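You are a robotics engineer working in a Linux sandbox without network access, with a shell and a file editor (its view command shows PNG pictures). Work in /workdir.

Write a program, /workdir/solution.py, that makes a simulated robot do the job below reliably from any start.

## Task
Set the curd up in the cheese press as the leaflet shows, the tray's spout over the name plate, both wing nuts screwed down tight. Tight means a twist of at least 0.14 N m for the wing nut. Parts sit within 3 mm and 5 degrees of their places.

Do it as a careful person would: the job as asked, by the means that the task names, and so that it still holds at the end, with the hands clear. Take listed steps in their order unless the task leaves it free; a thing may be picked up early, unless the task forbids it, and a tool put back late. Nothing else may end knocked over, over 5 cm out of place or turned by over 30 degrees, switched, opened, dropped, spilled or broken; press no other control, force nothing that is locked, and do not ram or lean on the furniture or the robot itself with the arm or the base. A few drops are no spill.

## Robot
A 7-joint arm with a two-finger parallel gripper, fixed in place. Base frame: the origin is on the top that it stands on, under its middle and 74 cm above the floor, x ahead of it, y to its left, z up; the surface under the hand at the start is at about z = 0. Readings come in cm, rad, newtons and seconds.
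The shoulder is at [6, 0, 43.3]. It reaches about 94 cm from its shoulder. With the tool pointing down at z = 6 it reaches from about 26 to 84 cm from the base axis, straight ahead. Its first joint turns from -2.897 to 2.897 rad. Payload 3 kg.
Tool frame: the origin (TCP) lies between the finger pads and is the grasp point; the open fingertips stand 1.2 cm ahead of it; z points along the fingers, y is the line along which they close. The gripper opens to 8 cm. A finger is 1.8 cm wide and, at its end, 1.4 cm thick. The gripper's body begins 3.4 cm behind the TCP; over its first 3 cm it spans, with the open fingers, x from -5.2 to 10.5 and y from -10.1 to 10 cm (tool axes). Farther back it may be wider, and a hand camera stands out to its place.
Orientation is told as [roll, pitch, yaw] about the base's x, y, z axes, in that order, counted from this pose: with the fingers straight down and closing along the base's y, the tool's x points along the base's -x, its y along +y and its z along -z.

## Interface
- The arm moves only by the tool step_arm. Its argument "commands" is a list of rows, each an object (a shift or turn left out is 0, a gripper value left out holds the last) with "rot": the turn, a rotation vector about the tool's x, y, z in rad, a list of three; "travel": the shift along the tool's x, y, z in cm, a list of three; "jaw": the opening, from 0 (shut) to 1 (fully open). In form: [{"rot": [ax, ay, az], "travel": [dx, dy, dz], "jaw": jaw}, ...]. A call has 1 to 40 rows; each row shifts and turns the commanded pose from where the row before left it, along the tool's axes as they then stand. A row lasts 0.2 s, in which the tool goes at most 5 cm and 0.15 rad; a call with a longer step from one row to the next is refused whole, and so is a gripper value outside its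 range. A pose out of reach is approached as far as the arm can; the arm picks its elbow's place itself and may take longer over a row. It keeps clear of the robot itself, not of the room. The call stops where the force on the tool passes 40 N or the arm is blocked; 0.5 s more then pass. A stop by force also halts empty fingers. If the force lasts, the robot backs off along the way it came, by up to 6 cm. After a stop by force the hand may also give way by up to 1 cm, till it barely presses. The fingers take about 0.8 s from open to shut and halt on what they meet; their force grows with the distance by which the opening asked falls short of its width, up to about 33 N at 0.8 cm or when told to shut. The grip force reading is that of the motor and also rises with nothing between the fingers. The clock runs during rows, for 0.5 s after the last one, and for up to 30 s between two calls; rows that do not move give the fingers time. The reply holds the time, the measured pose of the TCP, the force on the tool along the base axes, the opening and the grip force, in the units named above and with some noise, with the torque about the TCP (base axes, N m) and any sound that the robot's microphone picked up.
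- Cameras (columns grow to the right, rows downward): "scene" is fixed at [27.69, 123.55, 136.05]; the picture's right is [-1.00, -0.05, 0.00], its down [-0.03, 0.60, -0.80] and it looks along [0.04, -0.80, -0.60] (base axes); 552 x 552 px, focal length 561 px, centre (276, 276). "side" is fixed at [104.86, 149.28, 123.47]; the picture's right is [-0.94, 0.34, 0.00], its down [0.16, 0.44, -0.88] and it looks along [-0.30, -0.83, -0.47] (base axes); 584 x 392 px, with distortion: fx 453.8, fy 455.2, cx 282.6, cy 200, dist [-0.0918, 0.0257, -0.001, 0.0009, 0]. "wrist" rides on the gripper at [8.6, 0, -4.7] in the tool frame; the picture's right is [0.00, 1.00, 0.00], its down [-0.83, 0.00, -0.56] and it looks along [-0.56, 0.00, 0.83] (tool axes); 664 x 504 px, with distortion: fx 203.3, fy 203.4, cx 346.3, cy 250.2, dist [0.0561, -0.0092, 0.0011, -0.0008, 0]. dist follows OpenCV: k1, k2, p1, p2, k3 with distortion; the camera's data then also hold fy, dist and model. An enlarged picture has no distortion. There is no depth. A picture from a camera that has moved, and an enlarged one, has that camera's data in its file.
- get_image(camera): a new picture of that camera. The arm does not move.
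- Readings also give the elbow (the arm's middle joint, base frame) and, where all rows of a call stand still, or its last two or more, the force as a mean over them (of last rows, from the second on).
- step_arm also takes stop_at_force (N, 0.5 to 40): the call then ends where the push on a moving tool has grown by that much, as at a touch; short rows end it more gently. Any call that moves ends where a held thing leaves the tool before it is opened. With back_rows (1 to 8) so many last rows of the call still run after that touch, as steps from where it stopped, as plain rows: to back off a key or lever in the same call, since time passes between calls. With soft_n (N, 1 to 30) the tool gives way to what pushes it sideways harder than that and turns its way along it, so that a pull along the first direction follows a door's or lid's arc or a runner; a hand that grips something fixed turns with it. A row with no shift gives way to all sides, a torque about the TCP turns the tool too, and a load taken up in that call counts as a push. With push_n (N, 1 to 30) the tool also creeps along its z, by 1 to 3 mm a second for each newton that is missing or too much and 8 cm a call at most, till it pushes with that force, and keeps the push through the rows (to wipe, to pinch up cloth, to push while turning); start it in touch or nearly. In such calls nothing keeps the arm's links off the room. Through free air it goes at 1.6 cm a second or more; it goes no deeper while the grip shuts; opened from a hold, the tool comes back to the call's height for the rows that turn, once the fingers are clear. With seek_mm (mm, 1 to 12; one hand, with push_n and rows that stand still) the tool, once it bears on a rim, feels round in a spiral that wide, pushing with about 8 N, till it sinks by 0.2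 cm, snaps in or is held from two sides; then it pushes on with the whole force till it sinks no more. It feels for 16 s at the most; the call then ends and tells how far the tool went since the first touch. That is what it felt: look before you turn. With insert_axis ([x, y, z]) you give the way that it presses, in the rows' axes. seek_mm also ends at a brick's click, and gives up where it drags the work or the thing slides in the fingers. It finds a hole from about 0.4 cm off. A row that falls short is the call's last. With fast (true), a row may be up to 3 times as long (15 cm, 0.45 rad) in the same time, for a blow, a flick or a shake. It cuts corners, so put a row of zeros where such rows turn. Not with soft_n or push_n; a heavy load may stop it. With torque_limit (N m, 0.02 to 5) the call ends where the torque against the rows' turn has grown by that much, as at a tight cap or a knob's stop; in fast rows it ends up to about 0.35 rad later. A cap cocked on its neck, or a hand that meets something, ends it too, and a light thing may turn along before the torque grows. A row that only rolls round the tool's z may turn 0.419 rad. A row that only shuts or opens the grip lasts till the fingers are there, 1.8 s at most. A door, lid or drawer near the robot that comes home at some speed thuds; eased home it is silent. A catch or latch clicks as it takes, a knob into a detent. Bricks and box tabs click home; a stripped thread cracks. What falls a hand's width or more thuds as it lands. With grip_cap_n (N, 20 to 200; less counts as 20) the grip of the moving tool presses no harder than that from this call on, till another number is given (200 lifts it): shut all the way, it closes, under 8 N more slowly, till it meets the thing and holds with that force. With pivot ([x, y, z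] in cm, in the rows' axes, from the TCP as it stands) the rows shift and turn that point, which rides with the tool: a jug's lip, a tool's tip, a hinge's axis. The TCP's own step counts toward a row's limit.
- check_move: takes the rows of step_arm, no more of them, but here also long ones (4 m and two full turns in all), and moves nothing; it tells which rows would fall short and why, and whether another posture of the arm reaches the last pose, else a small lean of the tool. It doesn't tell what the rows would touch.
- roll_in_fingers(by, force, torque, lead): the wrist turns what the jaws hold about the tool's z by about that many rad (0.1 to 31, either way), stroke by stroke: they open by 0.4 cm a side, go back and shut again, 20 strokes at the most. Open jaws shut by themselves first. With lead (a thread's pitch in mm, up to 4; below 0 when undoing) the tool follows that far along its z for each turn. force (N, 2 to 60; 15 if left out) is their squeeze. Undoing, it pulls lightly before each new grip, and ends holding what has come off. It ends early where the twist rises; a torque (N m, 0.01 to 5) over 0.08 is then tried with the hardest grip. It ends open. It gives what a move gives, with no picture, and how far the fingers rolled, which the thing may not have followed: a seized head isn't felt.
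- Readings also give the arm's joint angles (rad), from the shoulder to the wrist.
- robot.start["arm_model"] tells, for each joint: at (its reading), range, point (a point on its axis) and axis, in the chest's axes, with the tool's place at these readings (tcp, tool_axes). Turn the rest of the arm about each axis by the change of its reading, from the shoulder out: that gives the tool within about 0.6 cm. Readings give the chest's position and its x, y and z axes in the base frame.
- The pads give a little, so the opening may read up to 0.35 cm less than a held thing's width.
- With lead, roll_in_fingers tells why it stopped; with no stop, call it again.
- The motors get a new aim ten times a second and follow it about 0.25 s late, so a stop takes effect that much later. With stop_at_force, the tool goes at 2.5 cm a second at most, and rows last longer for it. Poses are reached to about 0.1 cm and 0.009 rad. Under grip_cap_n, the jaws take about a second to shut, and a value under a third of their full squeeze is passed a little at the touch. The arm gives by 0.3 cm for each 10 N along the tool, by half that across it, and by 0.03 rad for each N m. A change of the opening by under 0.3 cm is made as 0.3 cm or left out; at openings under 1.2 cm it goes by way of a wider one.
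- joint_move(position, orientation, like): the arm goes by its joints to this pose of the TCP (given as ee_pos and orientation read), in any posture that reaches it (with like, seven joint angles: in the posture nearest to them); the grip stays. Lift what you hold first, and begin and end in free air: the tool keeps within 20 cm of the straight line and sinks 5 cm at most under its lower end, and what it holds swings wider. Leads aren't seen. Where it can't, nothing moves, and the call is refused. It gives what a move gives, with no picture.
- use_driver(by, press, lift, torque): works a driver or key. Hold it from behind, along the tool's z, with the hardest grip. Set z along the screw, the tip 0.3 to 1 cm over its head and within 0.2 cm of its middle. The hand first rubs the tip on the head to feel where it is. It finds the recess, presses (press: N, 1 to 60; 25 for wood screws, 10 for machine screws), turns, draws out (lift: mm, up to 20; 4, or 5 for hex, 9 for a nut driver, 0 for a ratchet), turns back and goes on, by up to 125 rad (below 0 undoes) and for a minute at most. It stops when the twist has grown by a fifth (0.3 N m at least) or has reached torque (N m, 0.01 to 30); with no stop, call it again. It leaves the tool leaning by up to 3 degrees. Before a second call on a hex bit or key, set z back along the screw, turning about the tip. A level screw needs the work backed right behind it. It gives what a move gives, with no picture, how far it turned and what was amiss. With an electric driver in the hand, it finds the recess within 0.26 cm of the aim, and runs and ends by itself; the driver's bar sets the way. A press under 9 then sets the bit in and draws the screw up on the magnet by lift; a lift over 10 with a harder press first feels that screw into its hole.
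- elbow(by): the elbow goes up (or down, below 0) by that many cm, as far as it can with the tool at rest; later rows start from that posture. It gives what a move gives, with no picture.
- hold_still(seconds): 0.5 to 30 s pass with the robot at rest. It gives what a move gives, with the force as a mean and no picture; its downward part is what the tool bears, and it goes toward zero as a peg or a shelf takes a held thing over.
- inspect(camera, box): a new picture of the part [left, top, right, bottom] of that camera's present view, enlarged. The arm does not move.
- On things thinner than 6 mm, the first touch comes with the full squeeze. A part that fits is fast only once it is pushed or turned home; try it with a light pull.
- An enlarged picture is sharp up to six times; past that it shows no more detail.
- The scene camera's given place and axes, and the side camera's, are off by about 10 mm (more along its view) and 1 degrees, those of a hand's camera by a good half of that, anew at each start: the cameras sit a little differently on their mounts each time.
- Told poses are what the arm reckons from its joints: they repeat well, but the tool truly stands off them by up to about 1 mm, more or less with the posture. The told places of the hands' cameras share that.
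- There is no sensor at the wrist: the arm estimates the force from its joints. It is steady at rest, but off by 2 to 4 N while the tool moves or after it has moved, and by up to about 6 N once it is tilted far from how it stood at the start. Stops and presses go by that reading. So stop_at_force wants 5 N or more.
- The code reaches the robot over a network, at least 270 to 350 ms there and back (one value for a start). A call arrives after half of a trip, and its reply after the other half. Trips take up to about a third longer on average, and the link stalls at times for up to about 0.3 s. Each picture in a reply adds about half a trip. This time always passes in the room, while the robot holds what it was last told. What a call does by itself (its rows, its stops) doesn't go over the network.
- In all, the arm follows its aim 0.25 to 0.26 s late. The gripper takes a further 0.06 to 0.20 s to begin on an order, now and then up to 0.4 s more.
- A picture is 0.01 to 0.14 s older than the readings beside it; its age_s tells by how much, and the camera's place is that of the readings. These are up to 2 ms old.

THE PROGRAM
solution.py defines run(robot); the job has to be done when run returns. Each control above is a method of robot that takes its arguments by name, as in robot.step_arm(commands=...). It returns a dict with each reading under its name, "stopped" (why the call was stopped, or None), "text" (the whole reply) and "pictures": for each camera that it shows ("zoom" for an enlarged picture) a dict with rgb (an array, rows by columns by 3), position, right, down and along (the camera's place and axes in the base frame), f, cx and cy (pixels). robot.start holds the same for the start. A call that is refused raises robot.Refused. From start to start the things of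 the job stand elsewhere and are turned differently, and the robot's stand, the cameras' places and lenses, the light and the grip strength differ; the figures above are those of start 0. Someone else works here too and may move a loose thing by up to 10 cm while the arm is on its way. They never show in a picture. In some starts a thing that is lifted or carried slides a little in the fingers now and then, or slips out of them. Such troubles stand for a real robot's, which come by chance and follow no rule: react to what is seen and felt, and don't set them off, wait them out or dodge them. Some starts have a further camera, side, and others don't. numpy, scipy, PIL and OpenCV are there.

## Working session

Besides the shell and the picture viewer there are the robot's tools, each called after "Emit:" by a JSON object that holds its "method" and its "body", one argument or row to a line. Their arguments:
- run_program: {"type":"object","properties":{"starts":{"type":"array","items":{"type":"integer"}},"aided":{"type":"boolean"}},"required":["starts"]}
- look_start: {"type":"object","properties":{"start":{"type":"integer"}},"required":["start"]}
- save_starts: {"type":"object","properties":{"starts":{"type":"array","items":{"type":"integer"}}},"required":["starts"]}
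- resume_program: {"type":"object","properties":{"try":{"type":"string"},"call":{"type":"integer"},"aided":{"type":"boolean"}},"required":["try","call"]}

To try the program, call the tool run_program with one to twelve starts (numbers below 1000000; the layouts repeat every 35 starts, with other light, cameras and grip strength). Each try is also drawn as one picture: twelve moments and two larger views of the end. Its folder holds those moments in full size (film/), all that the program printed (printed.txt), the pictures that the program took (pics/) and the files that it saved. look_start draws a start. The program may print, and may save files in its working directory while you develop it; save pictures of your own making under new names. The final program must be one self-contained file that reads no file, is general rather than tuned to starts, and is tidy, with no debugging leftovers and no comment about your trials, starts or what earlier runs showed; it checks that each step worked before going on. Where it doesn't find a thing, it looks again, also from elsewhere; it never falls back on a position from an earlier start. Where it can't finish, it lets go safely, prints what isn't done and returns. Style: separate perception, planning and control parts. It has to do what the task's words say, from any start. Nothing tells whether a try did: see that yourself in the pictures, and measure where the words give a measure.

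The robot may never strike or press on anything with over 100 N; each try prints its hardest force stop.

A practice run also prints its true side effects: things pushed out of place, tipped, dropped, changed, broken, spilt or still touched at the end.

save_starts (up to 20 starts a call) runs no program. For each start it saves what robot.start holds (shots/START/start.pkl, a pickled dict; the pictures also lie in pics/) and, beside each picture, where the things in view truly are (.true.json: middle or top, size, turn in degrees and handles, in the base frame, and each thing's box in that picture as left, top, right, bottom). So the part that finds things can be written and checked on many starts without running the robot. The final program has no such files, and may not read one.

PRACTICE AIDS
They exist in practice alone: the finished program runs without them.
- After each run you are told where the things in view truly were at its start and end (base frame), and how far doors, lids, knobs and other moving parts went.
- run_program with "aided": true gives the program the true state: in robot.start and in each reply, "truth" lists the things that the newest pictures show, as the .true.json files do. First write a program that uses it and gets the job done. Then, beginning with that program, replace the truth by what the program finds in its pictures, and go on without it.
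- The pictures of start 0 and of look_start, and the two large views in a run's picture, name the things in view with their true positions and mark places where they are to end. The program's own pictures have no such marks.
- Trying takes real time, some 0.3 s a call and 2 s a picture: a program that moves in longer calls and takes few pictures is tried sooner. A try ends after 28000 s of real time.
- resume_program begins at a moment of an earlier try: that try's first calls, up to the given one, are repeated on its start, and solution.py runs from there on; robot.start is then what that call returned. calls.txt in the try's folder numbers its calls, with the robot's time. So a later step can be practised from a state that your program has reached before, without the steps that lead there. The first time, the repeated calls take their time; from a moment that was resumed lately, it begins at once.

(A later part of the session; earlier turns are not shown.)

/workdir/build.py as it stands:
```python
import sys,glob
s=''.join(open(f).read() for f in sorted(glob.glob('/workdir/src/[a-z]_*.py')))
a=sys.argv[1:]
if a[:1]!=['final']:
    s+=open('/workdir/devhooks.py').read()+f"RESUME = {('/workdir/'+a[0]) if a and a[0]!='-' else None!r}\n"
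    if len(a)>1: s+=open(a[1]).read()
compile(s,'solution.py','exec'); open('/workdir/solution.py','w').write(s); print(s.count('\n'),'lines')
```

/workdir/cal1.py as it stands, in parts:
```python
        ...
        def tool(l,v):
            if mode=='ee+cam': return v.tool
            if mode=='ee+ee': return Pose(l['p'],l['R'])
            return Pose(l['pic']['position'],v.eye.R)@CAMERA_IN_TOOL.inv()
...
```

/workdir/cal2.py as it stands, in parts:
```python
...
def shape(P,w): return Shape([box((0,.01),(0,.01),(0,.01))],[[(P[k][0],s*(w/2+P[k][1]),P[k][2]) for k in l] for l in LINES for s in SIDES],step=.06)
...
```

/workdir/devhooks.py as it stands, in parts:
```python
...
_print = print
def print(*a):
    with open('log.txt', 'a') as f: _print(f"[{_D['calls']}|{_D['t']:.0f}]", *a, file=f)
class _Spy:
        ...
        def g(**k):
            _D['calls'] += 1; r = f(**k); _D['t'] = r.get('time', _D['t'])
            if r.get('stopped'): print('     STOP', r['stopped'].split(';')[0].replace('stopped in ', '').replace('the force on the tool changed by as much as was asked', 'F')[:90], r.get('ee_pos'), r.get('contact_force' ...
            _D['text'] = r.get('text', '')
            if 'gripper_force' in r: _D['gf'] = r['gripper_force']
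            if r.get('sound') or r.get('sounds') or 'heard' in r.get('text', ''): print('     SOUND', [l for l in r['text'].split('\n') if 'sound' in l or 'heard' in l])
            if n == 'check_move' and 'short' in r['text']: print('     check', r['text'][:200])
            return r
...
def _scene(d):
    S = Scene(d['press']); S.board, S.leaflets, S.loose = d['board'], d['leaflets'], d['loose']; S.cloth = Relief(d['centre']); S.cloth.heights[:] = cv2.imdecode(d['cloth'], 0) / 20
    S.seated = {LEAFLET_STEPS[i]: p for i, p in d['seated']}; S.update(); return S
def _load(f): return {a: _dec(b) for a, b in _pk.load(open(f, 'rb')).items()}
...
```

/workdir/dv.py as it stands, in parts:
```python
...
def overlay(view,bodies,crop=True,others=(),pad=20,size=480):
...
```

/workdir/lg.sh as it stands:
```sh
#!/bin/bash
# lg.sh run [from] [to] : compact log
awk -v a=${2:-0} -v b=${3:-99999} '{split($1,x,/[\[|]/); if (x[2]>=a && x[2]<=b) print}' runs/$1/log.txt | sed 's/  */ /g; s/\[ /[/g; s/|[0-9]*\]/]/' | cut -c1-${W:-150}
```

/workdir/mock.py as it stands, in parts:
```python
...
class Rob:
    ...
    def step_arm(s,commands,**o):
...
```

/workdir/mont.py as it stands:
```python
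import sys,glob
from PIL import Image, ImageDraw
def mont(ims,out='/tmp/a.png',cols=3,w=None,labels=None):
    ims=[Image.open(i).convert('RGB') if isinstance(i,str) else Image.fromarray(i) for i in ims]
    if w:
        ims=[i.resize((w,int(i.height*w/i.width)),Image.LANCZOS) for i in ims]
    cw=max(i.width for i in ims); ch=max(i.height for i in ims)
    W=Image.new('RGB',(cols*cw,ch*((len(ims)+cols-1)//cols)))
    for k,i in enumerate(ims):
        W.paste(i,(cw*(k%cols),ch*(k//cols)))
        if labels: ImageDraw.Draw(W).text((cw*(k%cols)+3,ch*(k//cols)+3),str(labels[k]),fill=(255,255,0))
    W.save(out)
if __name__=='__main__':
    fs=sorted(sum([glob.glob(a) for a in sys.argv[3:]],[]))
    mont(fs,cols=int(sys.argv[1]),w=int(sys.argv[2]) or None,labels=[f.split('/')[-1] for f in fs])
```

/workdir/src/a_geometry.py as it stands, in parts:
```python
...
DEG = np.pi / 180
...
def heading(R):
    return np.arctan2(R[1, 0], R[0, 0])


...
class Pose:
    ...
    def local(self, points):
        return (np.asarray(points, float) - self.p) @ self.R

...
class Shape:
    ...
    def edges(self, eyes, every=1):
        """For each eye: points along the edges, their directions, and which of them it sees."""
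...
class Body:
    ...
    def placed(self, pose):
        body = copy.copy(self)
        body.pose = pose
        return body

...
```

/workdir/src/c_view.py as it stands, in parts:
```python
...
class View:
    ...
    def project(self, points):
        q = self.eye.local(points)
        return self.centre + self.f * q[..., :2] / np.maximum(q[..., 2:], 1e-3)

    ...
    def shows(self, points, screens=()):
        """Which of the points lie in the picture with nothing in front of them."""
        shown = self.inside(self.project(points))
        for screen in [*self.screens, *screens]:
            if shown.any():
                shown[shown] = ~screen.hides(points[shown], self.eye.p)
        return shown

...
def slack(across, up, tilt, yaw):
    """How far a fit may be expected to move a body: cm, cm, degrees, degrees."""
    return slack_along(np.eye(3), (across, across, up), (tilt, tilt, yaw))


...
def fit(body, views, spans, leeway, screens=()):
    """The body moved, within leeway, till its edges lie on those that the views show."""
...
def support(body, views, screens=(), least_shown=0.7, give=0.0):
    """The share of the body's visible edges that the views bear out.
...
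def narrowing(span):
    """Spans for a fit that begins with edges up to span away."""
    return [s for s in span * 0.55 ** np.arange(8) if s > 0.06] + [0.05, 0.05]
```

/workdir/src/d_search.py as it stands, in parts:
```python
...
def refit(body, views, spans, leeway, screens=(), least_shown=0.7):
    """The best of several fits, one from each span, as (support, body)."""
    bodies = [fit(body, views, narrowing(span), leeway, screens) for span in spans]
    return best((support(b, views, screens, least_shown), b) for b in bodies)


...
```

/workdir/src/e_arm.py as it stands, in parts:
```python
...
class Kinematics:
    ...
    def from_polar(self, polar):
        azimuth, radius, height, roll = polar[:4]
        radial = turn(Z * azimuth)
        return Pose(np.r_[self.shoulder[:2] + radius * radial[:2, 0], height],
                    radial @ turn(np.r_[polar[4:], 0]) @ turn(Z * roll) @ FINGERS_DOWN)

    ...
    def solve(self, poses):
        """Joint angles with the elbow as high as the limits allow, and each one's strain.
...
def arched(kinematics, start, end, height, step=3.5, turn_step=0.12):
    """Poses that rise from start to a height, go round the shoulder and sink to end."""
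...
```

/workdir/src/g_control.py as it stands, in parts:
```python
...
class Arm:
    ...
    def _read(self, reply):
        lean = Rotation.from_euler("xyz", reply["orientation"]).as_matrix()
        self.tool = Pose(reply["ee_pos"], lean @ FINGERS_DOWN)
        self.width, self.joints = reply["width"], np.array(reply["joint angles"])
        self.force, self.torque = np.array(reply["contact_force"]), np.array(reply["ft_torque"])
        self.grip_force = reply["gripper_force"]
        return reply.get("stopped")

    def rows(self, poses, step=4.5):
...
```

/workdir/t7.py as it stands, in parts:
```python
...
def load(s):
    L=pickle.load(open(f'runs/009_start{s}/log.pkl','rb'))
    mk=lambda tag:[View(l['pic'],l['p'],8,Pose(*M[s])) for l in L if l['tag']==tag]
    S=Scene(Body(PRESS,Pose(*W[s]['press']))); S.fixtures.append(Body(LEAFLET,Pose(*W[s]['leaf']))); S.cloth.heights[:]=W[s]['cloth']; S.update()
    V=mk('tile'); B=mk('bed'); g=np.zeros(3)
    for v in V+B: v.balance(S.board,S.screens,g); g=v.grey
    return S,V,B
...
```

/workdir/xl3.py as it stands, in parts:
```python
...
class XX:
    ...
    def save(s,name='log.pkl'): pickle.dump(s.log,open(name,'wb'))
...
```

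```bash
cd /workdir && R=runs/018_start36; python3 mont.py 3 520 $R/ov_0186_4_hand.jpg $R/ov_0188_5_hand.jpg $R/ov_0188_6_guide.jpg $R/ov_0296_9_seated.jpg $R/ov_0324_1_seated.jpg $R/film/09_498s.png
```

```text
(no output)
```

View /tmp/a.png

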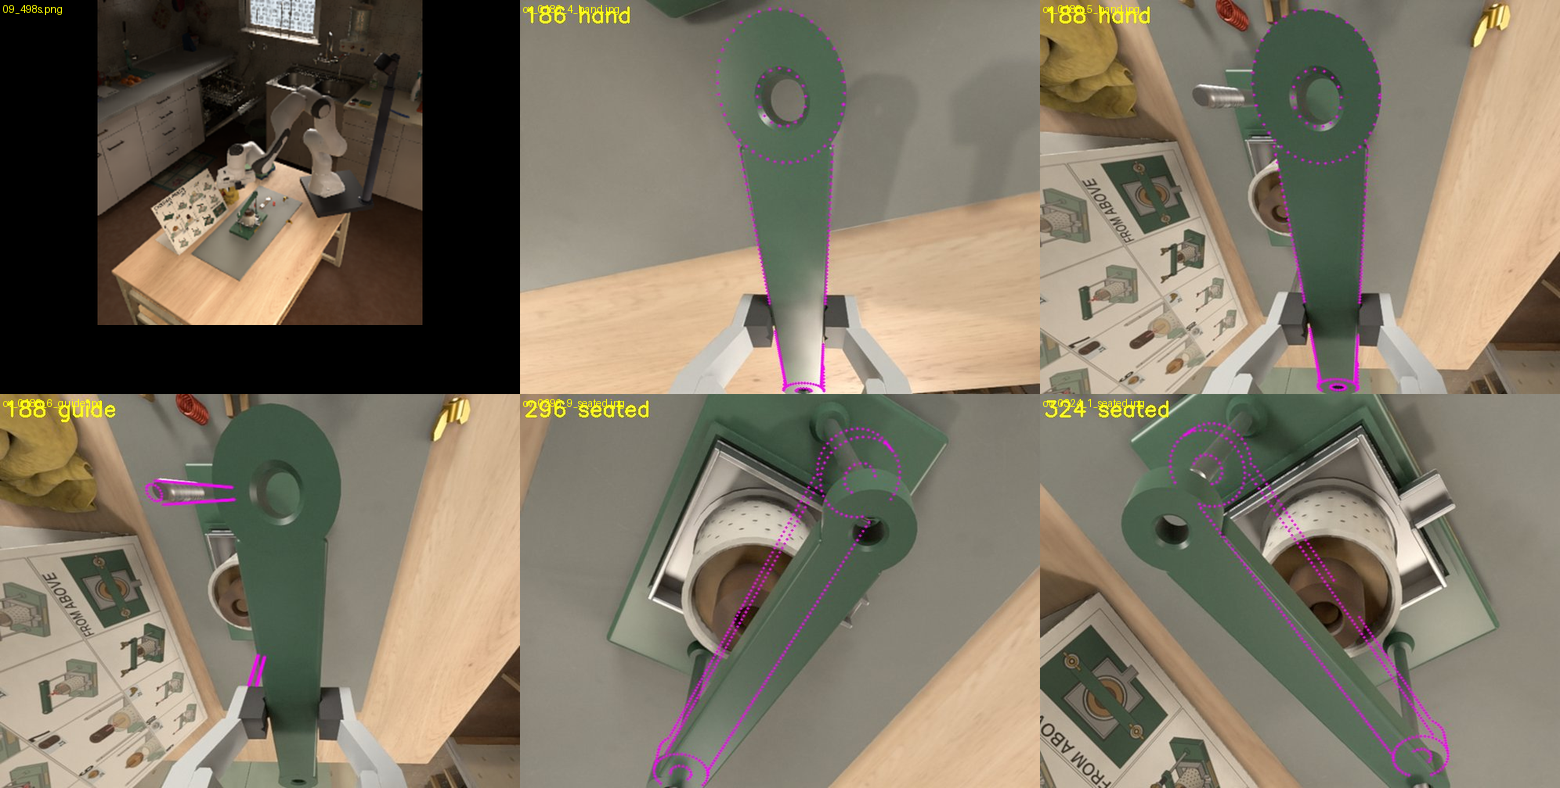

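```bash
cd /workdir && cat dl.py; cat truth.py; W=170 ./lg.sh 018_start36 0 60 | grep -E "press|shift"; python3 truth.py 1 | head -20
```

```text
# offline: full source + dev loaders
import sys,glob,time,pickle
for f in sorted(glob.glob('/workdir/src/[a-z]_*.py')): exec(compile(open(f).read(),f,'exec'))
_h=open('/workdir/devhooks.py').read(); _p=print
exec(_h[:_h.index('@_wrap(View')]); print=_p
_d=open('/workdir/dv.py').read(); exec(_d[_d.index('from mont'):])
import json,glob,sys
def things(s):
    out=[]
    for f in sorted(glob.glob(f'/workdir/shots/{s}/pics/*.true.json')):
        for t in json.load(open(f))['things']:
            if not any(o['name']==t['name'] and o['centre']==t['centre'] for o in out): out.append(t)
    return out
if __name__=='__main__':
    for s in sys.argv[1:]:
        print('---',s)
        for t in sorted(things(s),key=lambda t:t['name']):
            print('  ',t['name'].ljust(24),t['centre'],t.get('size'),t.get('yaw'),t.get('tilt'),t.get('foot_top_z'), {k:v for k,v in t.items() if k not in('name','centre','size','yaw','tilt','foot_top_z','box','corners','own_corners')})
[24] press [53.38 12.42 -0. ] -135.09 0.69
[40] seat shift [-0.04 0.01 0. ]
--- 1
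   cheese mould             [58.7, 32.5, 4.5] [7.4, 7.4, 6.6] -135.0 0 [1.2, 7.8] {}
   drained curd             [78.6, 30.5, 3.6] [5.8, 5.8, 4.8] -142.0 0 [1.2, 6.0] {}
   follower disc            [68.4, 49.7, 2.2] [6.2, 6.2, 3.2] -72.0 12 [-0.3, 4.6] {}
   press crossbar           [46.1, 32.0, 1.8] [19.8, 2.8, 1.4] -59.0 6 [0.0, 3.6] {}
   press spring             [46.2, -1.4, 2.6] [1.6, 1.6, 2.8] 14.0 0 [1.2, 4.0] {}
   press spring             [34.9, 0.0, 2.6] [1.6, 1.6, 2.8] 98.0 0 [1.2, 4.0] {}
   pressure block           [42.6, -15.1, 2.6] [3.8, 3.6, 2.8] 154.0 0 [1.2, 4.0] {}
   thick washer             [42.1, -0.3, 2.3] [2.4, 2.4, 0.5] -135.0 0 [2.0, 2.5] {}
   thick washer             [37.1, -5.3, 2.3] [2.4, 2.4, 0.5] -135.0 0 [2.0, 2.5] {}
   whey tray                [72.3, 21.7, 2.3] [10.0, 12.4, 2.2] -135.0 0 [1.2, 3.4] {}
   wing nut                 [29.6, 15.5, 1.2] [4.2, 1.7, 2.1] 163.0 111 [-0.6, 3.1] {}
   wing nut                 [26.5, -3.6, 2.1] [4.2, 1.7, 2.1] -156.0 90 [1.2, 2.9] {}
```

```bash
cd /workdir && cat dv.py | tail -30; cat > /tmp/t.py <<'E'
exec(open('dl.py').read())
np.set_printoptions(precision=3,suppress=True)
d=_load('runs/018_start36/seat_188.pkl'); S=_scene(d); v=d['view']; g=d['guide']; held=d['held']
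print(S.press.pose.p, heading(S.press.pose.R)/DEG, g.pose.p)
H=held.placed(v.tool@held.pose)
screens=[H]+S.stack
for sp in (0.5,0.25,0.12):
    b=fit(g,[v],narrowing(sp),slack(0.2,0.015,0.1,1),screens); print(sp,support(b,[v],screens,0.15),b.pose.p-g.pose.p,(heading(b.pose.R)-heading(g.pose.R))/DEG, b.pose([[8.5,0,0],[-8.5,0,0]])-g.pose([[8.5,0,0],[-8.5,0,0]]))
print(support(g,[v],screens,0.15))
print(v.tool.local(g.pose([[8.5,0,0],[-8.5,0,0]])), v.eye.p, v.rgb.shape)
sc,b=refit(g,[v],(0.5,0.25,0.12),slack(0.2,0.015,0.1,1),screens,0.15)
im=overlay(v,[g,b],size=v.rgb.shape[1]) 
print(type(im))
import PIL.Image as I
a=np.array(im); print(a.shape)
px=v.project(g.pose([[8.5,0,0],[-8.5,0,0]])); print(px)
I.fromarray(v.rgb).save('/tmp/raw.png')
E
python3 /tmp/t.py
```

```text
import sys,pickle,glob,time,json
for f in sorted(glob.glob('/workdir/src/[a-f]_*.py')): exec(compile(open(f).read(),f,'exec'))
from mont import mont
from PIL import Image
np.set_printoptions(precision=2,suppress=True,linewidth=180)
def overlay(view,bodies,crop=True,others=(),pad=20,size=480):
    im=np.ascontiguousarray((255*np.clip(view.rgb/255.,0,1)**.7).astype(np.uint8)); U=[np.zeros((0,2))]
    for b in bodies:
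        (P,),T,(vis,)=b.shape.edges(b.pose.local([view.eye.p])); W=b.pose(P[vis])
        U.append(view.project(W[view.shows(W,others)]))
    U=np.vstack(U); lo=np.zeros(2);hi=np.array(im.shape[1::-1],float)
    if crop and len(U):
        c=(U.min(0)+U.max(0))/2; h=(U.max(0)-U.min(0)).max()/2+pad; lo=c-h; hi=c+h
    s=size/(hi-lo)[0]
    M=np.array([[s,0,-lo[0]*s],[0,s,-lo[1]*s]]); im=cv2.warpAffine(im,M,(size,int((hi-lo)[1]*s+.5)),flags=cv2.INTER_CUBIC)
    for u in (U-lo)*s: cv2.circle(im,(int(u[0]*16),int(u[1]*16)),11,(255,0,255),-1,cv2.LINE_AA,4)
    return im
def loadpic(f):
    p=json.load(open(f[:-4]+'.json')); p['rgb']=np.array(Image.open(f).convert('RGB')); return p
def picview(f,opening=8):
    p=loadpic(f); v=View(p,np.zeros(3),opening); return View(p,np.array(p['position'])-v.eye.p,opening)
def yawof(R): return np.degrees(np.arctan2(R[1,0],R[0,0]))
[53.417 12.412  0.008] -134.94951443845042 [53.41  12.412 18.308]
0.5 0.5814163022241761 [ 0.108 -0.1   -0.   ] 0.958731407860324 [[ 0.21  -0.2    0.   ]
 [ 0.007 -0.    -0.   ]]
0.25 0.5774163311283839 [ 0.109 -0.101  0.   ] 0.9673818234462849 [[ 0.211 -0.202  0.   ]
 [ 0.006 -0.    -0.   ]]
0.12 0.5752973645953907 [ 0.109 -0.101  0.   ] 0.9684340430302402 [[ 0.212 -0.202  0.   ]
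 [ 0.007 -0.001 -0.   ]]
0.503483049016042
[[ 8.454 -5.045  4.001]
 [-8.543 -5.02   3.727]] [43.373 10.51  27.002] (504, 664, 3)
<class 'numpy.ndarray'>
(664, 664, 3)
[[201.306 125.757]
 [307.613 428.952]]
```

```bash
cd /workdir && cat >> /tmp/t.py <<'E'
def crop(v,bodies,c,h,size=700,screens=()):
    im=np.ascontiguousarray((255*np.clip(v.rgb/255.,0,1)**.7).astype(np.uint8)); lo=np.array(c)-h; s=size/(2*h)
    im=cv2.warpAffine(im,np.array([[s,0,-lo[0]*s],[0,s,-lo[1]*s]]),(size,size),flags=cv2.INTER_CUBIC)
    for b,col in zip(bodies,[(255,0,255),(0,255,255)]):
        (P,),T,(vis,)=b.shape.edges(b.pose.local([v.eye.p])); W=b.pose(P[vis])
        for u in (v.project(W[v.shows(W,screens)])-lo)*s: cv2.circle(im,(int(u[0]*16),int(u[1]*16)),14,col,-1,cv2.LINE_AA,4)
    return im
I.fromarray(np.hstack([crop(v,[g,b],(240,126),70,screens=screens),crop(v,[g,b],(315,380),70,screens=screens)])).save('/tmp/a.png')
E
python3 /tmp/t.py >/dev/null
```

```text
(no output)
```

View /tmp/a.png

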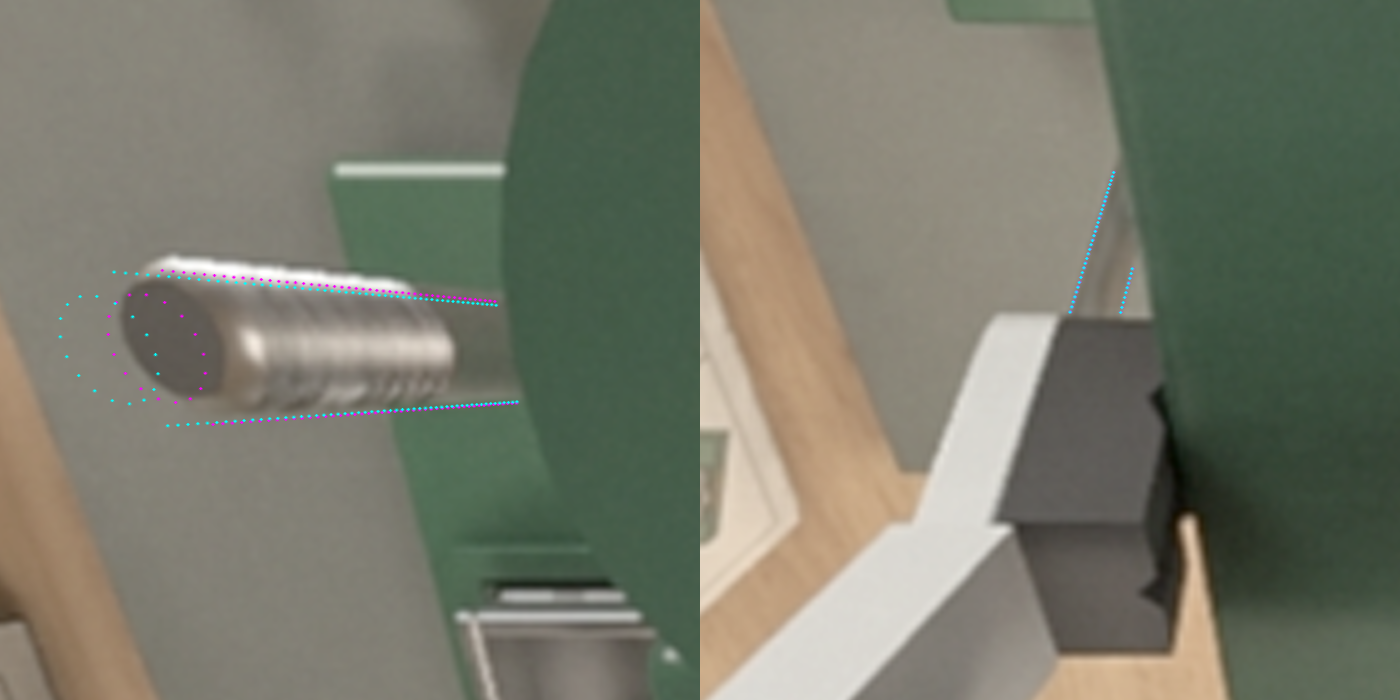

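```bash
cd /workdir && n=$(grep -m1 "STEP wing" runs/018_start38/log.txt | sed 's/\[\([0-9]*\).*/\1/'); W=150 ./lg.sh 018_start38 $n | head -120
```

```text
[513] seat check washer: 0.85 off [0.09 0.05 0.04] tilt 0.9 ok
[513] STEP wing nut -1 cpu 176
[517] exam wing nut at [-15.11 -6.07 2.1 ] axis [-0.85 -0.53 0. ] [0.4, 0.88]
[517] plan seat=False 1.8+0.5 tilt 45>33 lean 12 grip [0.17 0.66 1.56] w 4.2 cpu 2
[530] hand 0.90 d [-0.06 -0.04 0.07] rot [-2.3 -0.4 1. ] w 3.95
[531] STOP row 7: the held thing left the tool [16.88, 63.55, 6.51] [0.5, 0.1, -0.4]
[531] Setback with the wing nut: the hand was stopped on its way
[537] press [24.2 46.51 -0.06] -90.84 0.63
[541] seat check wing nut: 0.04 off [0.01 -0.01 -0.5 ] tilt 0.8 ok
[553] SURVEY ['win[25. -6.]', 'win[-18. -6.]']
[557] exam wing nut at [24.94 -6.38 2.08] axis [-0.98 -0.22 0.01] [0.76, 0.44]
[557] plan seat=False 2.1+0.1 tilt 25>25 lean 90 grip [0.29 1.04 1.72] w 3.5 cpu 1
[565] close False 3.4633432385154745 1.36 26.8
[567] Setback with the wing nut: the fingers did not close on the wing nut as they should
[573] press [24.25 46.36 -0.04] -90.49 0.56
[577] seat check wing nut: 0.05 off [0.13 -0.06 -0.64] tilt 1.4 ok
[589] SURVEY ['win[25. -7.]', 'win[-18. -7.]']
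[593] exam wing nut at [24.42 -7.16 2.08] axis [-0.44 -0.9 0.01] [0.85, 0.67]
[593] plan seat=False 2.7+0.4 tilt 25>25 lean 90 grip [-0.13 0.81 1.04] w 3.1 cpu 1
[597] Setback with the wing nut: the wing nut has gone from under the hand
[603] press [24.27 46.39 -0.08] -90.8 0.52
[607] seat check wing nut: 0.04 off [0.07 -0.09 -0.6 ] tilt 1.7 ok
[622] SURVEY ['win[24. -7.]', 'win[-18. -7.]']
[626] exam wing nut at [24.38 -7.05 2.05] axis [-0.44 -0.9 0. ] [0.85, 0.86]
[626] plan seat=False 2.3+0.1 tilt 25>25 lean 90 grip [-0.14 1.18 0.69] w 1.5 cpu 1
[631] Setback with the wing nut: the arm fell short of a pose
[637] Setback with the wing nut: the arm fell short of a pose
[643] Setback with the wing nut: the arm fell short of a pose
[649] Setback with the wing nut: the arm fell short of a pose
[655] Setback with the wing nut: the arm fell short of a pose
[661] Setback with the wing nut: the arm fell short of a pose
[661] Stopped, as the wing nut gave too many setbacks. Not done: seat a wing nut, seat a wing nut, tighten a wing nut, tighten a wing nut.
[664] END cpu 237
```

```bash
cd /workdir && n=$(grep -m1 "STEP washer" runs/018_start40/log.txt | sed 's/\[\([0-9]*\).*/\1/'); W=150 ./lg.sh 018_start40 $n | head -70; echo ------; n=$(grep -m1 "STEP wing" runs/018_start44/log.txt | sed 's/\[\([0-9]*\).*/\1/'); W=150 ./lg.sh 018_start44 $n | head -70
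```

```text
[465] seat check spring: 0.92 off [-0.16 -0.15 -0.25] tilt 0.4 ok
[465] STEP washer -1 cpu 84
[471] Setback with the washer: the arm fell short of a pose
[477] Setback with the washer: the arm fell short of a pose
[483] press [24.03 46.43 -0. ] -89.59 0.64
[495] SURVEY ['was[17. 1.]', 'was[24. 1.]', 'win[25. 6.]', 'win[26. -9.]']
[499] exam washer at [16.99 0.87 2.22] axis [-0. 0. 1.] [0.86, 0.71]
[499] plan seat=True 0.5+0.5 tilt 0>0 lean 0 grip [0. 0. 0.7] w 2.4 cpu 0
[510] hand 0.84 d [-0.02 -0. -0.01] rot [-0.1 0.5 0. ] w 2.3
[512] hand 0.89 d [-0.01 0. 0.01] rot [0.1 0.1 -0. ] w 2.3
[512] seat shift [0.02 0.1 0. ]
[517] lower True [0.02 0.03 -0.09] drop 0.0 F [0.5 0.1 2.2]
[523] seat check washer: 0.89 off [0.08 0.13 -0.03] tilt 0.3 ok
[523] STEP washer 1 cpu 97
[529] Setback with the washer: the arm fell short of a pose
[535] Setback with the washer: the arm fell short of a pose
[541] Setback with the washer: the arm fell short of a pose
[547] Setback with the washer: the arm fell short of a pose
[553] Setback with the washer: the arm fell short of a pose
[559] Setback with the washer: the arm fell short of a pose
[565] Setback with the washer: the arm fell short of a pose
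[571] Setback with the washer: the arm fell short of a pose
[577] Setback with the washer: the arm fell short of a pose
[577] Stopped, as the washer gave too many setbacks. Not done: seat a washer, seat a wing nut, seat a wing nut, tighten a wing nut, tighten a wing nut
[580] END cpu 101
------
[460] seat check washer: 0.73 off [-0.01 -0.04 -0.1 ] tilt 0.9 ok
[460] STEP wing nut -1 cpu 108
[464] exam wing nut at [1.06 -14.74 2.01] axis [0.01 1. 0. ] [0.87, 0.87]
[464] plan seat=False 1.8+0.1 tilt 0>0 lean 90 grip [-0.76 1.02 1.31] w 3.5 cpu 3
[475] hand 0.82 d [0.02 0.02 -0.03] rot [0.3 0.6 -0.7] w 3.28
[477] hand 0.82 d [0.03 -0.01 -0.01] rot [0.1 -0. -0.4] w 3.28
[485] exam wing nut at [-22.96 -12. 2.03] axis [-0.97 0.26 -0. ] [0.89, 0.76]
[485] plan seat=False 2.6+1.0 tilt 25>47 lean 18 grip [-0.22 0.71 1.32] w 4.1 cpu 3
[496] hand 0.83 d [0.04 0.01 -0.04] rot [-0.2 -0.3 0.3] w 3.94
[499] hand 0.82 d [0.03 -0. -0.02] rot [-0.1 0.4 -0.3] w 3.94
[507] exam wing nut at [-21.87 -12.22 2.11] axis [-0.01 0.01 1. ] [0.74, 0.79]
[507] plan seat=True 1.2+0.2 tilt 1>0 lean 0 grip [0. 0. 1.55] w 1.6 cpu 0
[518] hand 0.78 d [-0.01 0.01 -0.05] rot [-0. -0. -0.3] w 1.62
[520] hand 0.68 d [0.01 0.01 -0.01] rot [0.3 -0.3 -0.2] w 1.62
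[520] seat shift [0.08 -0.04 0. ]
[526] STOP row 7: F [59.59, 11.13, 19.72] [-0.6, -3.1, -0.3]
[526] lower True [0.04 -0.06 0.15] drop 0.0 F [-0.6 -3.1 -0.3]
[528] STOP row 2: F [59.37, 11.2, 19.67] [-3.7, -0.6, 1.0]
[528] thread True -0.05 [-3.7 -0.6 1. ] [-0.08 -0.12 0.02]
[537] nut -1 z 18.15 d [0.13 0.03 -0.03] dyaw 5 sup 0.85 q [-0.56 0.52 0.74 2.2 -0.59 0.63 -2.22]
[559] nut -1 z 17.88 d [0.03 0.01 -0. ] dyaw -1 sup 0.79 q [-0.56 0.52 0.74 2.2 -0.6 0.62 -2.22]
[577] nut -1 z 17.62 d [-0.01 0. -0.01] dyaw -2 sup 0.74 q [-0.52 0.52 0.7 2.2 -0.59 0.62 -2.21]
[579] STEP wing nut 1 cpu 127
[583] exam wing nut at [26.03 -8.35 2.23] axis [0. 0. 1.] [0.74, 0.7]
[583] plan seat=True 1.6+0.2 tilt 10>10 lean 0 grip [-0.15 0. 1.54] w 1.6 cpu 0
[588] Setback with the wing nut: the arm fell short of a pose
[594] Setback with the wing nut: the arm fell short of a pose
[600] Setback with the wing nut: the arm fell short of a pose
[606] Setback with the wing nut: the arm fell short of a pose
[612] Setback with the wing nut: the arm fell short of a pose
[618] Setback with the wing nut: the arm fell short of a pose
[624] Setback with the wing nut: the arm fell short of a pose
[630] Setback with the wing nut: the arm fell short of a pose
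[636] Setback with the wing nut: the arm fell short of a pose
[636] Stopped, as the wing nut gave too many setbacks. Not done: seat a wing nut, tighten a wing nut, tighten a wing nut.
[639] END cpu 133
```

```bash
cd /workdir && sed -n 583,596p runs/018_start44/calls.txt | cut -c1-200; cat > x_a.py <<'E'
def run(robot):
    r=robot.start
    _print(r['text'])
    rr=robot.step_arm(commands=[{'travel':[0,0,-2]}]*3); _print(rr['text'])
E
python3 build.py - x_a.py; python3 - <<'E'
exec(open('/workdir/dl.py').read())
for s in (44,40,38):
    st=pickle.load(open(f'/workdir/runs/018_start{s}/start.pkl','rb')); print(s, st['arm_model']['range'], st['joint angles'], st['chest position'])
E
```

```text
583 1213.3 s inspect
584 1217.4 s step_arm
585 1221.5 s step_arm
586 1222.8 s step_arm
587 1223.9 s step_arm
588 1225.2 s step_arm
589 1226.6 s step_arm
590 1227.7 s step_arm
591 1228.9 s step_arm
592 1230.0 s step_arm
593 1231.1 s step_arm
594 1232.2 s step_arm
595 1233.7 s step_arm
596 1234.7 s step_arm
2697 lines
44 [[-2.86234, 2.86234], [-1.72788, 1.72788], [-2.86234, 2.86234], [0.10472, 3.03687], [-2.86234, 2.86234], [-0.57596, 3.12414], [-3.64774, 2.07694]] [0.527, 0.059, 0.016, 2.347, 0.0, 0.737, 0.541] [-0.01, 0.0, 43.3]
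40 [[-2.86234, 2.86234], [-1.72788, 1.72788], [-2.86234, 2.86234], [0.10472, 3.03687], [-2.86234, 2.86234], [-0.57596, 3.12414], [-3.64774, 2.07694]] [1.026, -0.412, 0.007, 2.737, 0.003, 0.815, 1.025] [0.02, 0.0, 43.31]
38 [[-2.86234, 2.86234], [-1.72788, 1.72788], [-2.86234, 2.86234], [0.10472, 3.03687], [-2.86234, 2.86234], [-0.57596, 3.12414], [-3.64774, 2.07694]] [2.307, 0.253, -0.302, 2.204, 0.115, 0.7, 1.927] [-0.01, 0.0, 43.29]
```

Emit:
{"method": "resume_program", "body": {
  "try": "018_start44",
  "call": 587
}}

```text
start 44: the program ran to its end; ended at 1225 s after 1 calls; force stops 0; side effects: none; picture: runs/020_start44/film.png
truly, at the start (base frame, cm): whey tray middle [72.3, 14.7, 2.3], turned -135.0 degrees; drained curd middle [76.9, 29.8, 3.6], turned -148.0 degrees; cheese mould middle [58.1, 26.7, 4.5], turned 55.0 degrees; follower disc middle [61.9, 43.2, 2.2], turned 88.0 degrees; pressure block middle [46.7, -19.7, 2.6], turned -7.0 degrees; press crossbar middle [42.0, 20.9, 1.4], turned -134.0 degrees; press spring middle [46.0, -9.3, 2.6], turned -41.0 degrees; thick washer middle [42.1, -7.4, 2.3], turned -135.0 degrees; press spring middle [40.2, -4.0, 2.6], turned 176.0 degrees; thick washer middle [37.1, -12.4, 2.3], turned -135.0 degrees; wing nut middle [42.0, 14.9, 2.1], turned 44.0 degrees; wing nut middle [29.0, -7.1, 2.3], turned -135.0 degrees; cheese press bed middle [53.4, 5.3, 9.7], turned -135.0 degrees; grey dairy board middle [52.0, 6.7, 1.3], turned -135.0 degrees
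truly, at the end (base frame, cm): whey tray middle [52.6, 6.1, 4.8], turned -135.0 degrees; drained curd middle [53.6, 5.3, 6.5], turned 89.0 degrees; cheese mould middle [53.5, 5.3, 7.4], turned 70.0 degrees; follower disc middle [53.4, 5.4, 10.5], turned 64.0 degrees; pressure block middle [53.4, 5.4, 11.3], turned -140.0 degrees; press crossbar middle [53.5, 5.3, 13.4], turned 45.0 degrees; press spring middle [59.5, 11.3, 15.5], turned 37.0 degrees; press spring middle [47.5, -0.8, 15.5], turned 146.0 degrees; wing nut middle [59.5, 11.2, 18.7], turned 170.0 degrees; wing nut middle [29.1, -7.1, 2.3], turned -135.0 degrees; cheese press bed middle [53.5, 5.2, 9.7], turned -135.0 degrees; grey dairy board middle [52.1, 6.6, 1.3], turned -135.0 degrees; yellow t-shirt middle [61.0, -25.0, 3.2], its own corners (two of the hem, then the upper outer ends) [[56.5, -20.9, 0.2], [60.7, -24.3, 0.1], [56.3, -34.5, 0.1], [63.0, -15.9, 0.1]], the middle of its top edge [66.3, -31.5, 0.3], 19% lying open; folded green t-shirt middle [37.1, -47.0, 3.1], turned 46.0 degrees; folded blue t-shirt middle [36.1, -46.6, 1.0], turned 44.0 degrees
time: 1223.9
ee_pos: [28.68, -7.2, 10.54]
orientation: [0.031, -0.051, -1.168]
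contact_force: [0.5, -0.1, 0.4]
ft_torque: [0.03, -0.04, 0.0]
width: 2.94
gripper_force: 0.0
joint angles: [-2.053, 0.876, 1.04, 2.943, -2.023, 0.785, 2.073]
elbow: [-0.2, -27.21, 60.3]
out of reach, approached as far as the arm can: row 1 (row 1: the arm would meet the robot's body; short by 4.2 cm and 0.0 rad)
joints allow a turn about the tool's z of: [0.0, -6.283]
chest position: [-0.01, 0.0, 43.3]
chest axes: [[1.0, 0.0, 0.0], [0.0, 1.0, 0.0], [0.0, 0.0, 1.0]]
time: 1225.0
ee_pos: [28.68, -7.2, 10.54]
orientation: [0.031, -0.051, -1.168]
contact_force: [0.4, 0.2, 0.4]
ft_torque: [0.0, -0.05, 0.0]
width: 2.94
gripper_force: 0.0
joint angles: [-2.053, 0.876, 1.04, 2.943, -2.023, 0.785, 2.073]
elbow: [-0.2, -27.21, 60.3]
out of reach, approached as far as the arm can: row 1 (row 1: the arm would meet the robot's body; short by 2.0 cm and 0.0 rad)
joints allow a turn about the tool's z of: [0.0, -6.283]
chest position: [-0.01, 0.0, 43.3]
chest axes: [[1.0, 0.0, 0.0], [0.0, 1.0, 0.0], [0.0, 0.0, 1.0]]
```

```bash
cd /workdir && cat > x_a.py <<'E'
def run(robot):
    def show(t,r): _print(t,r['time'],r['ee_pos'],r['orientation'],r['joint angles'],r['elbow'],r.get('stopped'),[l for l in r['text'].split('\n') if 'reach' in l or 'elbow w' in l or 'short' in l])
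    show('start',robot.start)
    r=robot.elbow(by=30); _print(r['text'][:600]); show('e',r)
    r=robot.elbow(by=30); show('e',r)
    for k in range(3):
        r=robot.step_arm(commands=[{'travel':[0,0,-2]}]*3); show('up',r)
E
python3 build.py - x_a.py
```

```text
2700 lines
```

Emit:
{"method": "resume_program", "body": {
  "try": "018_start44",
  "call": 587
}}

```text
start 44: the program ran to its end; ended at 1230 s after 5 calls; force stops 0; side effects: none; picture: runs/021_start44/film.png
truly, at the start (base frame, cm): whey tray middle [72.3, 14.7, 2.3], turned -135.0 degrees; drained curd middle [76.9, 29.8, 3.6], turned -148.0 degrees; cheese mould middle [58.1, 26.7, 4.5], turned 55.0 degrees; follower disc middle [61.9, 43.2, 2.2], turned 88.0 degrees; pressure block middle [46.7, -19.7, 2.6], turned -7.0 degrees; press crossbar middle [42.0, 20.9, 1.4], turned -134.0 degrees; press spring middle [46.0, -9.3, 2.6], turned -41.0 degrees; thick washer middle [42.1, -7.4, 2.3], turned -135.0 degrees; press spring middle [40.2, -4.0, 2.6], turned 176.0 degrees; thick washer middle [37.1, -12.4, 2.3], turned -135.0 degrees; wing nut middle [42.0, 14.9, 2.1], turned 44.0 degrees; wing nut middle [29.0, -7.1, 2.3], turned -135.0 degrees; cheese press bed middle [53.4, 5.3, 9.7], turned -135.0 degrees; grey dairy board middle [52.0, 6.7, 1.3], turned -135.0 degrees
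truly, at the end (base frame, cm): whey tray middle [52.6, 6.1, 4.8], turned -135.0 degrees; cheese mould middle [53.5, 5.3, 7.4], turned 70.0 degrees; follower disc middle [53.4, 5.4, 10.5], turned 64.0 degrees; pressure block middle [53.4, 5.4, 11.3], turned -140.0 degrees; press crossbar middle [53.5, 5.3, 13.4], turned 45.0 degrees; press spring middle [59.5, 11.3, 15.5], turned 37.0 degrees; press spring middle [47.5, -0.8, 15.5], turned 146.0 degrees; wing nut middle [59.5, 11.2, 18.7], turned 170.0 degrees; wing nut middle [29.1, -7.1, 2.3], turned -135.0 degrees; cheese press bed middle [53.5, 5.2, 9.7], turned -135.0 degrees; grey dairy board middle [52.1, 6.6, 1.3], turned -135.0 degrees; yellow t-shirt middle [61.0, -25.0, 3.2], its own corners (two of the hem, then the upper outer ends) [[56.5, -20.9, 0.2], [60.7, -24.3, 0.1], [56.3, -34.5, 0.1], [63.0, -15.9, 0.1]], the middle of its top edge [66.3, -31.5, 0.3], 19% lying open; folded green t-shirt middle [37.1, -47.0, 3.1], turned 46.0 degrees; folded blue t-shirt middle [36.1, -46.6, 1.0], turned 44.0 degrees
start 1223.9 [28.68, -7.2, 10.54] [0.031, -0.051, -1.168] [-2.053, 0.876, 1.04, 2.943, -2.023, 0.785, 2.073] [-0.2, -27.21, 60.3] None ["out of reach, approached as far as the arm can: row 1 (row 1: the arm would meet the robot's body; short by 4.2 cm and 0.0 rad)"]
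time: 1225.0
ee_pos: [28.68, -7.2, 10.54]
orientation: [0.031, -0.051, -1.168]
contact_force: [0.3, -0.2, 0.5]
ft_torque: [0.04, -0.06, 0.0]
width: 2.94
gripper_force: 0.0
joint angles: [-2.053, 0.876, 1.04, 2.943, -2.023, 0.785, 2.073]
elbow: [-0.2, -27.21, 60.3]
out of reach, approached as far as the arm can: row 1
chest position: [-0.01, 0.0, 43.3]
chest axes: [[1.0, 0.0, 0.0], [0.0, 1.0, 0.0], [0.0, 0.0, 1.0]]
e 1225.0 [28.68, -7.2, 10.54] [0.031, -0.051, -1.168] [-2.053, 0.876, 1.04, 2.943, -2.023, 0.785, 2.073] [-0.2, -27.21, 60.3] None ['out of reach, approached as far as the arm can: row 1']
e 1226.2 [28.68, -7.2, 10.54] [0.031, -0.051, -1.168] [-2.053, 0.876, 1.04, 2.943, -2.023, 0.785, 2.073] [-0.2, -27.21, 60.3] None ['out of reach, approached as far as the arm can: row 1']
up 1227.3 [28.68, -7.2, 10.54] [0.031, -0.051, -1.168] [-2.053, 0.876, 1.04, 2.943, -2.023, 0.785, 2.073] [-0.2, -27.21, 60.3] None ["out of reach, approached as far as the arm can: row 1 (row 1: the arm would meet the robot's body; short by 2.0 cm and 0.0 rad)"]
up 1228.3 [28.68, -7.2, 10.54] [0.031, -0.051, -1.168] [-2.053, 0.876, 1.04, 2.943, -2.023, 0.785, 2.073] [-0.2, -27.21, 60.3] None ["out of reach, approached as far as the arm can: row 1 (row 1: the arm would meet the robot's body; short by 2.0 cm and 0.0 rad)"]
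up 1229.4 [28.68, -7.2, 10.54] [0.031, -0.051, -1.168] [-2.053, 0.876, 1.04, 2.943, -2.023, 0.785, 2.073] [-0.2, -27.21, 60.3] None ["out of reach, approached as far as the arm can: row 1 (row 1: the arm would meet the robot's body; short by 2.0 cm and 0.0 rad)"]
```

```bash
cd /workdir && cat > x_a.py <<'E'
def run(robot):
    def show(t,r): _print(t,r['time'],r['ee_pos'],r['orientation'],r['joint angles'],r['elbow'],r.get('stopped'),[l[:150] for l in r['text'].split('\n') if 'reach' in l or 'elbow w' in l or 'short' in l])
    show('start',robot.start)
    r=robot.elbow(by=30); show('e',r)
    r=robot.elbow(by=30); show('e',r)
    arm=Arm(robot); arm._read(r); K=Kinematics(pickle_start())
    _print('ik',K.solve([arm.tool])[0].round(2))
    def go(t):
        P=arched(K,arm.tool,t,26); n=len(P)
        for c in np.array_split(np.arange(n),3):
            r=robot.step_arm(commands=arm.rows([P[i] for i in c])); arm._read(r); _print('  ',np.round(r['ee_pos']),np.round(r['joint angles'],2),K.solve([arm.tool])[0][0].round(2),r['elbow'],'short' in r['text'])
    for az,rad,z,roll in ((-0.3,30,20,3.0),(-0.3,24,12,-0.9),(0.3,45,25,-1.8),(-0.3,24,12,3.3),(0.3,45,25,0)):
        _print('go',az,rad,z,roll); go(K.from_polar(np.r_[az,rad,z,roll,0,0]))
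def pickle_start(): return _pk.load(open('/workdir/runs/018_start44/start.pkl','rb'))
E
python3 build.py - x_a.py
```

```text
2707 lines
```

Emit:
{"method": "resume_program", "body": {
  "try": "018_start44",
  "call": 579
}}

```text
start 44: the program crashed; ended at 1206 s after 2 calls; force stops 0; side effects: none; picture: runs/022_start44/film.png
truly, at the start (base frame, cm): whey tray middle [72.3, 14.7, 2.3], turned -135.0 degrees; drained curd middle [76.9, 29.8, 3.6], turned -148.0 degrees; cheese mould middle [58.1, 26.7, 4.5], turned 55.0 degrees; follower disc middle [61.9, 43.2, 2.2], turned 88.0 degrees; pressure block middle [46.7, -19.7, 2.6], turned -7.0 degrees; press crossbar middle [42.0, 20.9, 1.4], turned -134.0 degrees; press spring middle [46.0, -9.3, 2.6], turned -41.0 degrees; thick washer middle [42.1, -7.4, 2.3], turned -135.0 degrees; press spring middle [40.2, -4.0, 2.6], turned 176.0 degrees; thick washer middle [37.1, -12.4, 2.3], turned -135.0 degrees; wing nut middle [42.0, 14.9, 2.1], turned 44.0 degrees; wing nut middle [29.0, -7.1, 2.3], turned -135.0 degrees; cheese press bed middle [53.4, 5.3, 9.7], turned -135.0 degrees; grey dairy board middle [52.0, 6.7, 1.3], turned -135.0 degrees
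truly, at the end (base frame, cm): whey tray middle [52.6, 6.1, 4.8], turned -135.0 degrees; drained curd middle [53.6, 5.3, 6.5], turned 89.0 degrees; cheese mould middle [53.5, 5.3, 7.4], turned 70.0 degrees; follower disc middle [53.4, 5.4, 10.5], turned 64.0 degrees; pressure block middle [53.4, 5.4, 11.3], turned -140.0 degrees; press crossbar middle [53.5, 5.3, 13.4], turned 45.0 degrees; press spring middle [59.5, 11.3, 15.5], turned 37.0 degrees; thick washer middle [47.4, -0.8, 17.1], turned 6.0 degrees; press spring middle [47.5, -0.8, 15.5], turned 146.0 degrees; thick washer middle [59.4, 11.2, 17.1], turned 163.0 degrees; wing nut middle [59.5, 11.2, 18.7], turned 170.0 degrees; wing nut middle [29.1, -7.1, 2.3], turned -135.0 degrees; cheese press bed middle [53.5, 5.2, 9.7], turned -135.0 degrees; grey dairy board middle [52.1, 6.6, 1.3], turned -135.0 degrees; cheese press leaflet middle [89.2, 1.8, 13.3], turned -132.0 degrees; yellow t-shirt middle [61.0, -25.0, 3.2], its own corners (two of the hem, then the upper outer ends) [[56.5, -20.9, 0.2], [60.7, -24.3, 0.1], [56.3, -34.5, 0.1], [63.0, -15.9, 0.1]], the middle of its top edge [66.3, -31.5, 0.3], 19% lying open
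start 1202.6 [59.47, 11.23, 23.62] [0.003, 0.0, 2.824] [-0.588, 0.424, 0.787, 2.215, -0.489, 0.679, -2.278] [24.5, -5.31, 69.7] None []
e 1204.5 [59.47, 11.22, 23.58] [0.001, 0.0, 2.824] [0.054, 0.302, 0.15, 2.236, -0.08, 0.611, -2.56] [23.11, 2.2, 71.1] None ['out of reach, approached as far as the arm can: row 1']
e 1205.7 [59.47, 11.25, 23.55] [0.003, 0.0, 2.824] [0.052, 0.302, 0.152, 2.236, -0.084, 0.611, -2.557] [23.1, 2.11, 71.09] None ['out of reach, approached as far as the arm can: row 1']
Traceback (most recent call last):
  File "solution.py", line 2699, in run
    arm=Arm(robot); arm._read(r); K=Kinematics(pickle_start())
  File "solution.py", line 1802, in __init__
    self.lens = robot.start["pictures"]["wrist"]
                ~~~~~~~~~~~~~~~~~~~~~~~^^^^^^^^^
KeyError: 'wrist'
```

```bash
cd /workdir && sed -i 's/    arm=Arm(robot); arm._read(r);/    robot.start={**robot.start,"pictures":pickle_start()["pictures"]}; arm=Arm(robot); arm._read(r);/' x_a.py && python3 build.py - x_a.py
```

```text
2707 lines
```

Emit:
{"method": "resume_program", "body": {
  "try": "018_start44",
  "call": 579
}}

```text
start 44: the program ran to its end; ended at 1250 s after 17 calls; force stops 0; side effects: none; picture: runs/023_start44/film.png
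truly, at the start (base frame, cm): whey tray middle [72.3, 14.7, 2.3], turned -135.0 degrees; drained curd middle [76.9, 29.8, 3.6], turned -148.0 degrees; cheese mould middle [58.1, 26.7, 4.5], turned 55.0 degrees; follower disc middle [61.9, 43.2, 2.2], turned 88.0 degrees; pressure block middle [46.7, -19.7, 2.6], turned -7.0 degrees; press crossbar middle [42.0, 20.9, 1.4], turned -134.0 degrees; press spring middle [46.0, -9.3, 2.6], turned -41.0 degrees; thick washer middle [42.1, -7.4, 2.3], turned -135.0 degrees; press spring middle [40.2, -4.0, 2.6], turned 176.0 degrees; thick washer middle [37.1, -12.4, 2.3], turned -135.0 degrees; wing nut middle [42.0, 14.9, 2.1], turned 44.0 degrees; wing nut middle [29.0, -7.1, 2.3], turned -135.0 degrees; cheese press bed middle [53.4, 5.3, 9.7], turned -135.0 degrees; grey dairy board middle [52.0, 6.7, 1.3], turned -135.0 degrees
truly, at the end (base frame, cm): whey tray middle [52.6, 6.1, 4.8], turned -135.0 degrees; cheese mould middle [53.5, 5.3, 7.4], turned 70.0 degrees; follower disc middle [53.4, 5.4, 10.5], turned 64.0 degrees; pressure block middle [53.4, 5.4, 11.3], turned -140.0 degrees; press crossbar middle [53.5, 5.3, 13.4], turned 45.0 degrees; press spring middle [59.5, 11.3, 15.5], turned 37.0 degrees; thick washer middle [47.4, -0.8, 17.1], turned 6.0 degrees; press spring middle [47.5, -0.8, 15.5], turned 146.0 degrees; thick washer middle [59.4, 11.2, 17.1], turned 163.0 degrees; wing nut middle [59.5, 11.2, 18.7], turned 170.0 degrees; wing nut middle [29.1, -7.1, 2.3], turned -135.0 degrees; cheese press bed middle [53.5, 5.2, 9.7], turned -135.0 degrees; grey dairy board middle [52.1, 6.6, 1.3], turned -135.0 degrees; cheese press leaflet middle [89.2, 1.8, 13.3], turned -132.0 degrees
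-2.278] [24.5, -5.31, 69.7] None []
e 1204.5 [59.47, 11.22, 23.58] [0.001, 0.0, 2.824] [0.054, 0.302, 0.15, 2.236, -0.08, 0.611, -2.56] [23.11, 2.2, 71.1] None ['out of reach, approached as far as the arm can: row 1']
e 1205.7 [59.47, 11.25, 23.55] [0.003, 0.0, 2.824] [0.052, 0.302, 0.152, 2.236, -0.084, 0.611, -2.557] [23.1, 2.11, 71.09] None ['out of reach, approached as far as the arm can: row 1']
ik [[ 0.21  0.3  -0.    2.24 -0.    0.61 -2.61]]
go -0.3 30 20 3.0
   [52.  1. 26.] [-0.08  0.03  0.1   2.54 -0.    0.57 -2.75] [ 0.02  0.03 -0.    2.54  0.    0.57 -2.76] [15.22, 0.11, 74.6] False
   [40. -7. 26.] [-0.18 -0.27 -0.03  2.89 -0.01  0.52 -2.92] [-0.21 -0.27  0.    2.89  0.    0.52 -2.94] [5.4, -0.1, 76.01] False
   [35. -9. 20.] [-0.22 -0.15 -0.09  3.03 -0.06  0.26 -2.96] [-0.3  -0.15 -0.    3.03 -0.01  0.26 -2.99] [9.2, -1.52, 75.8] False
go -0.3 24 12 -0.9
   [36. -9. 26.] [-0.43 -0.37  0.16  2.98  0.12  0.52 -1.78] [-0.3  -0.36 -0.    2.98 -0.    0.52 -1.69] [3.1, 2.8, 75.71] False
   [36. -9. 26.] [-0.67 -0.41  0.46  2.98  0.35  0.56 -0.4 ] [-0.3  -0.38 -0.    2.99  0.    0.53 -0.17] [3.79, 6.5, 75.19] False
   [29. -7. 12.] [-2.56 -0.32  2.67  2.88  1.82  0.14 -0.48] [-0.29  0.21 -0.    3.13  0.01 -0.21  0.89] [22.19, 6.29, 70.99] False
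go 0.3 45 25 -1.8
   [36. -7. 26.] [-1.1  -0.63  1.08  2.93  0.87  0.74  0.4 ] [-0.24 -0.38 -0.    2.99 -0.01  0.52  1.  ] [5.48, 17.11, 71.1] False
   [43.  2. 26.] [-1.12 -0.61  1.33  2.76  0.9   0.78  0.81] [ 0.06 -0.2  -0.    2.82 -0.01  0.52  1.45] [5.99, 18.42, 70.3] False
   [49. 13. 25.] [-1.31 -0.62  1.67  2.5   0.93  0.82  1.15] [ 0.34  0.04 -0.04  2.57  0.02  0.53  1.79] [9.01, 20.6, 68.5] False
go -0.3 24 12 3.3
   [43.  3. 26.] [-0.91 -0.36  1.09  2.78  0.59  0.61 -0.5 ] [ 0.08 -0.19  0.    2.81  0.01  0.52 -0.1 ] [7.1, 10.5, 74.2] False
   [38. -4. 26.] [-0.58 -0.4   0.54  2.96  0.39  0.56 -2.22] [-0.14 -0.36 -0.    2.97  0.    0.52 -1.96] [3.59, 6.69, 75.2] False
   [34. -9. 18.] [-1.17 -0.11  1.04  3.04  0.54  0.19 -3.66] [-0.22 -0.08 -0.1   3.06 -0.05  0.16 -3.27] [12.81, 2.31, 75.19] True
go 0.3 45 25 0
   [39. -5. 26.] [-0.91 -0.45  0.92  2.9   0.62  0.63 -2.86] [-0.14 -0.31 -0.    2.93  0.    0.53 -2.43] [5.59, 11.28, 73.99] False
   [45.  4. 26.] [-1.17 -0.48  1.38  2.7   0.76  0.7  -1.7 ] [ 0.09 -0.13 -0.    2.75 -0.01  0.52 -1.14] [8.38, 15.21, 72.09] False
   [49. 13. 25.] [-1.3  -0.69  1.66  2.49  0.99  0.86 -0.68] [ 0.3   0.04 -0.    2.57 -0.    0.53  0.01] [8.31, 22.2, 67.11] False
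```

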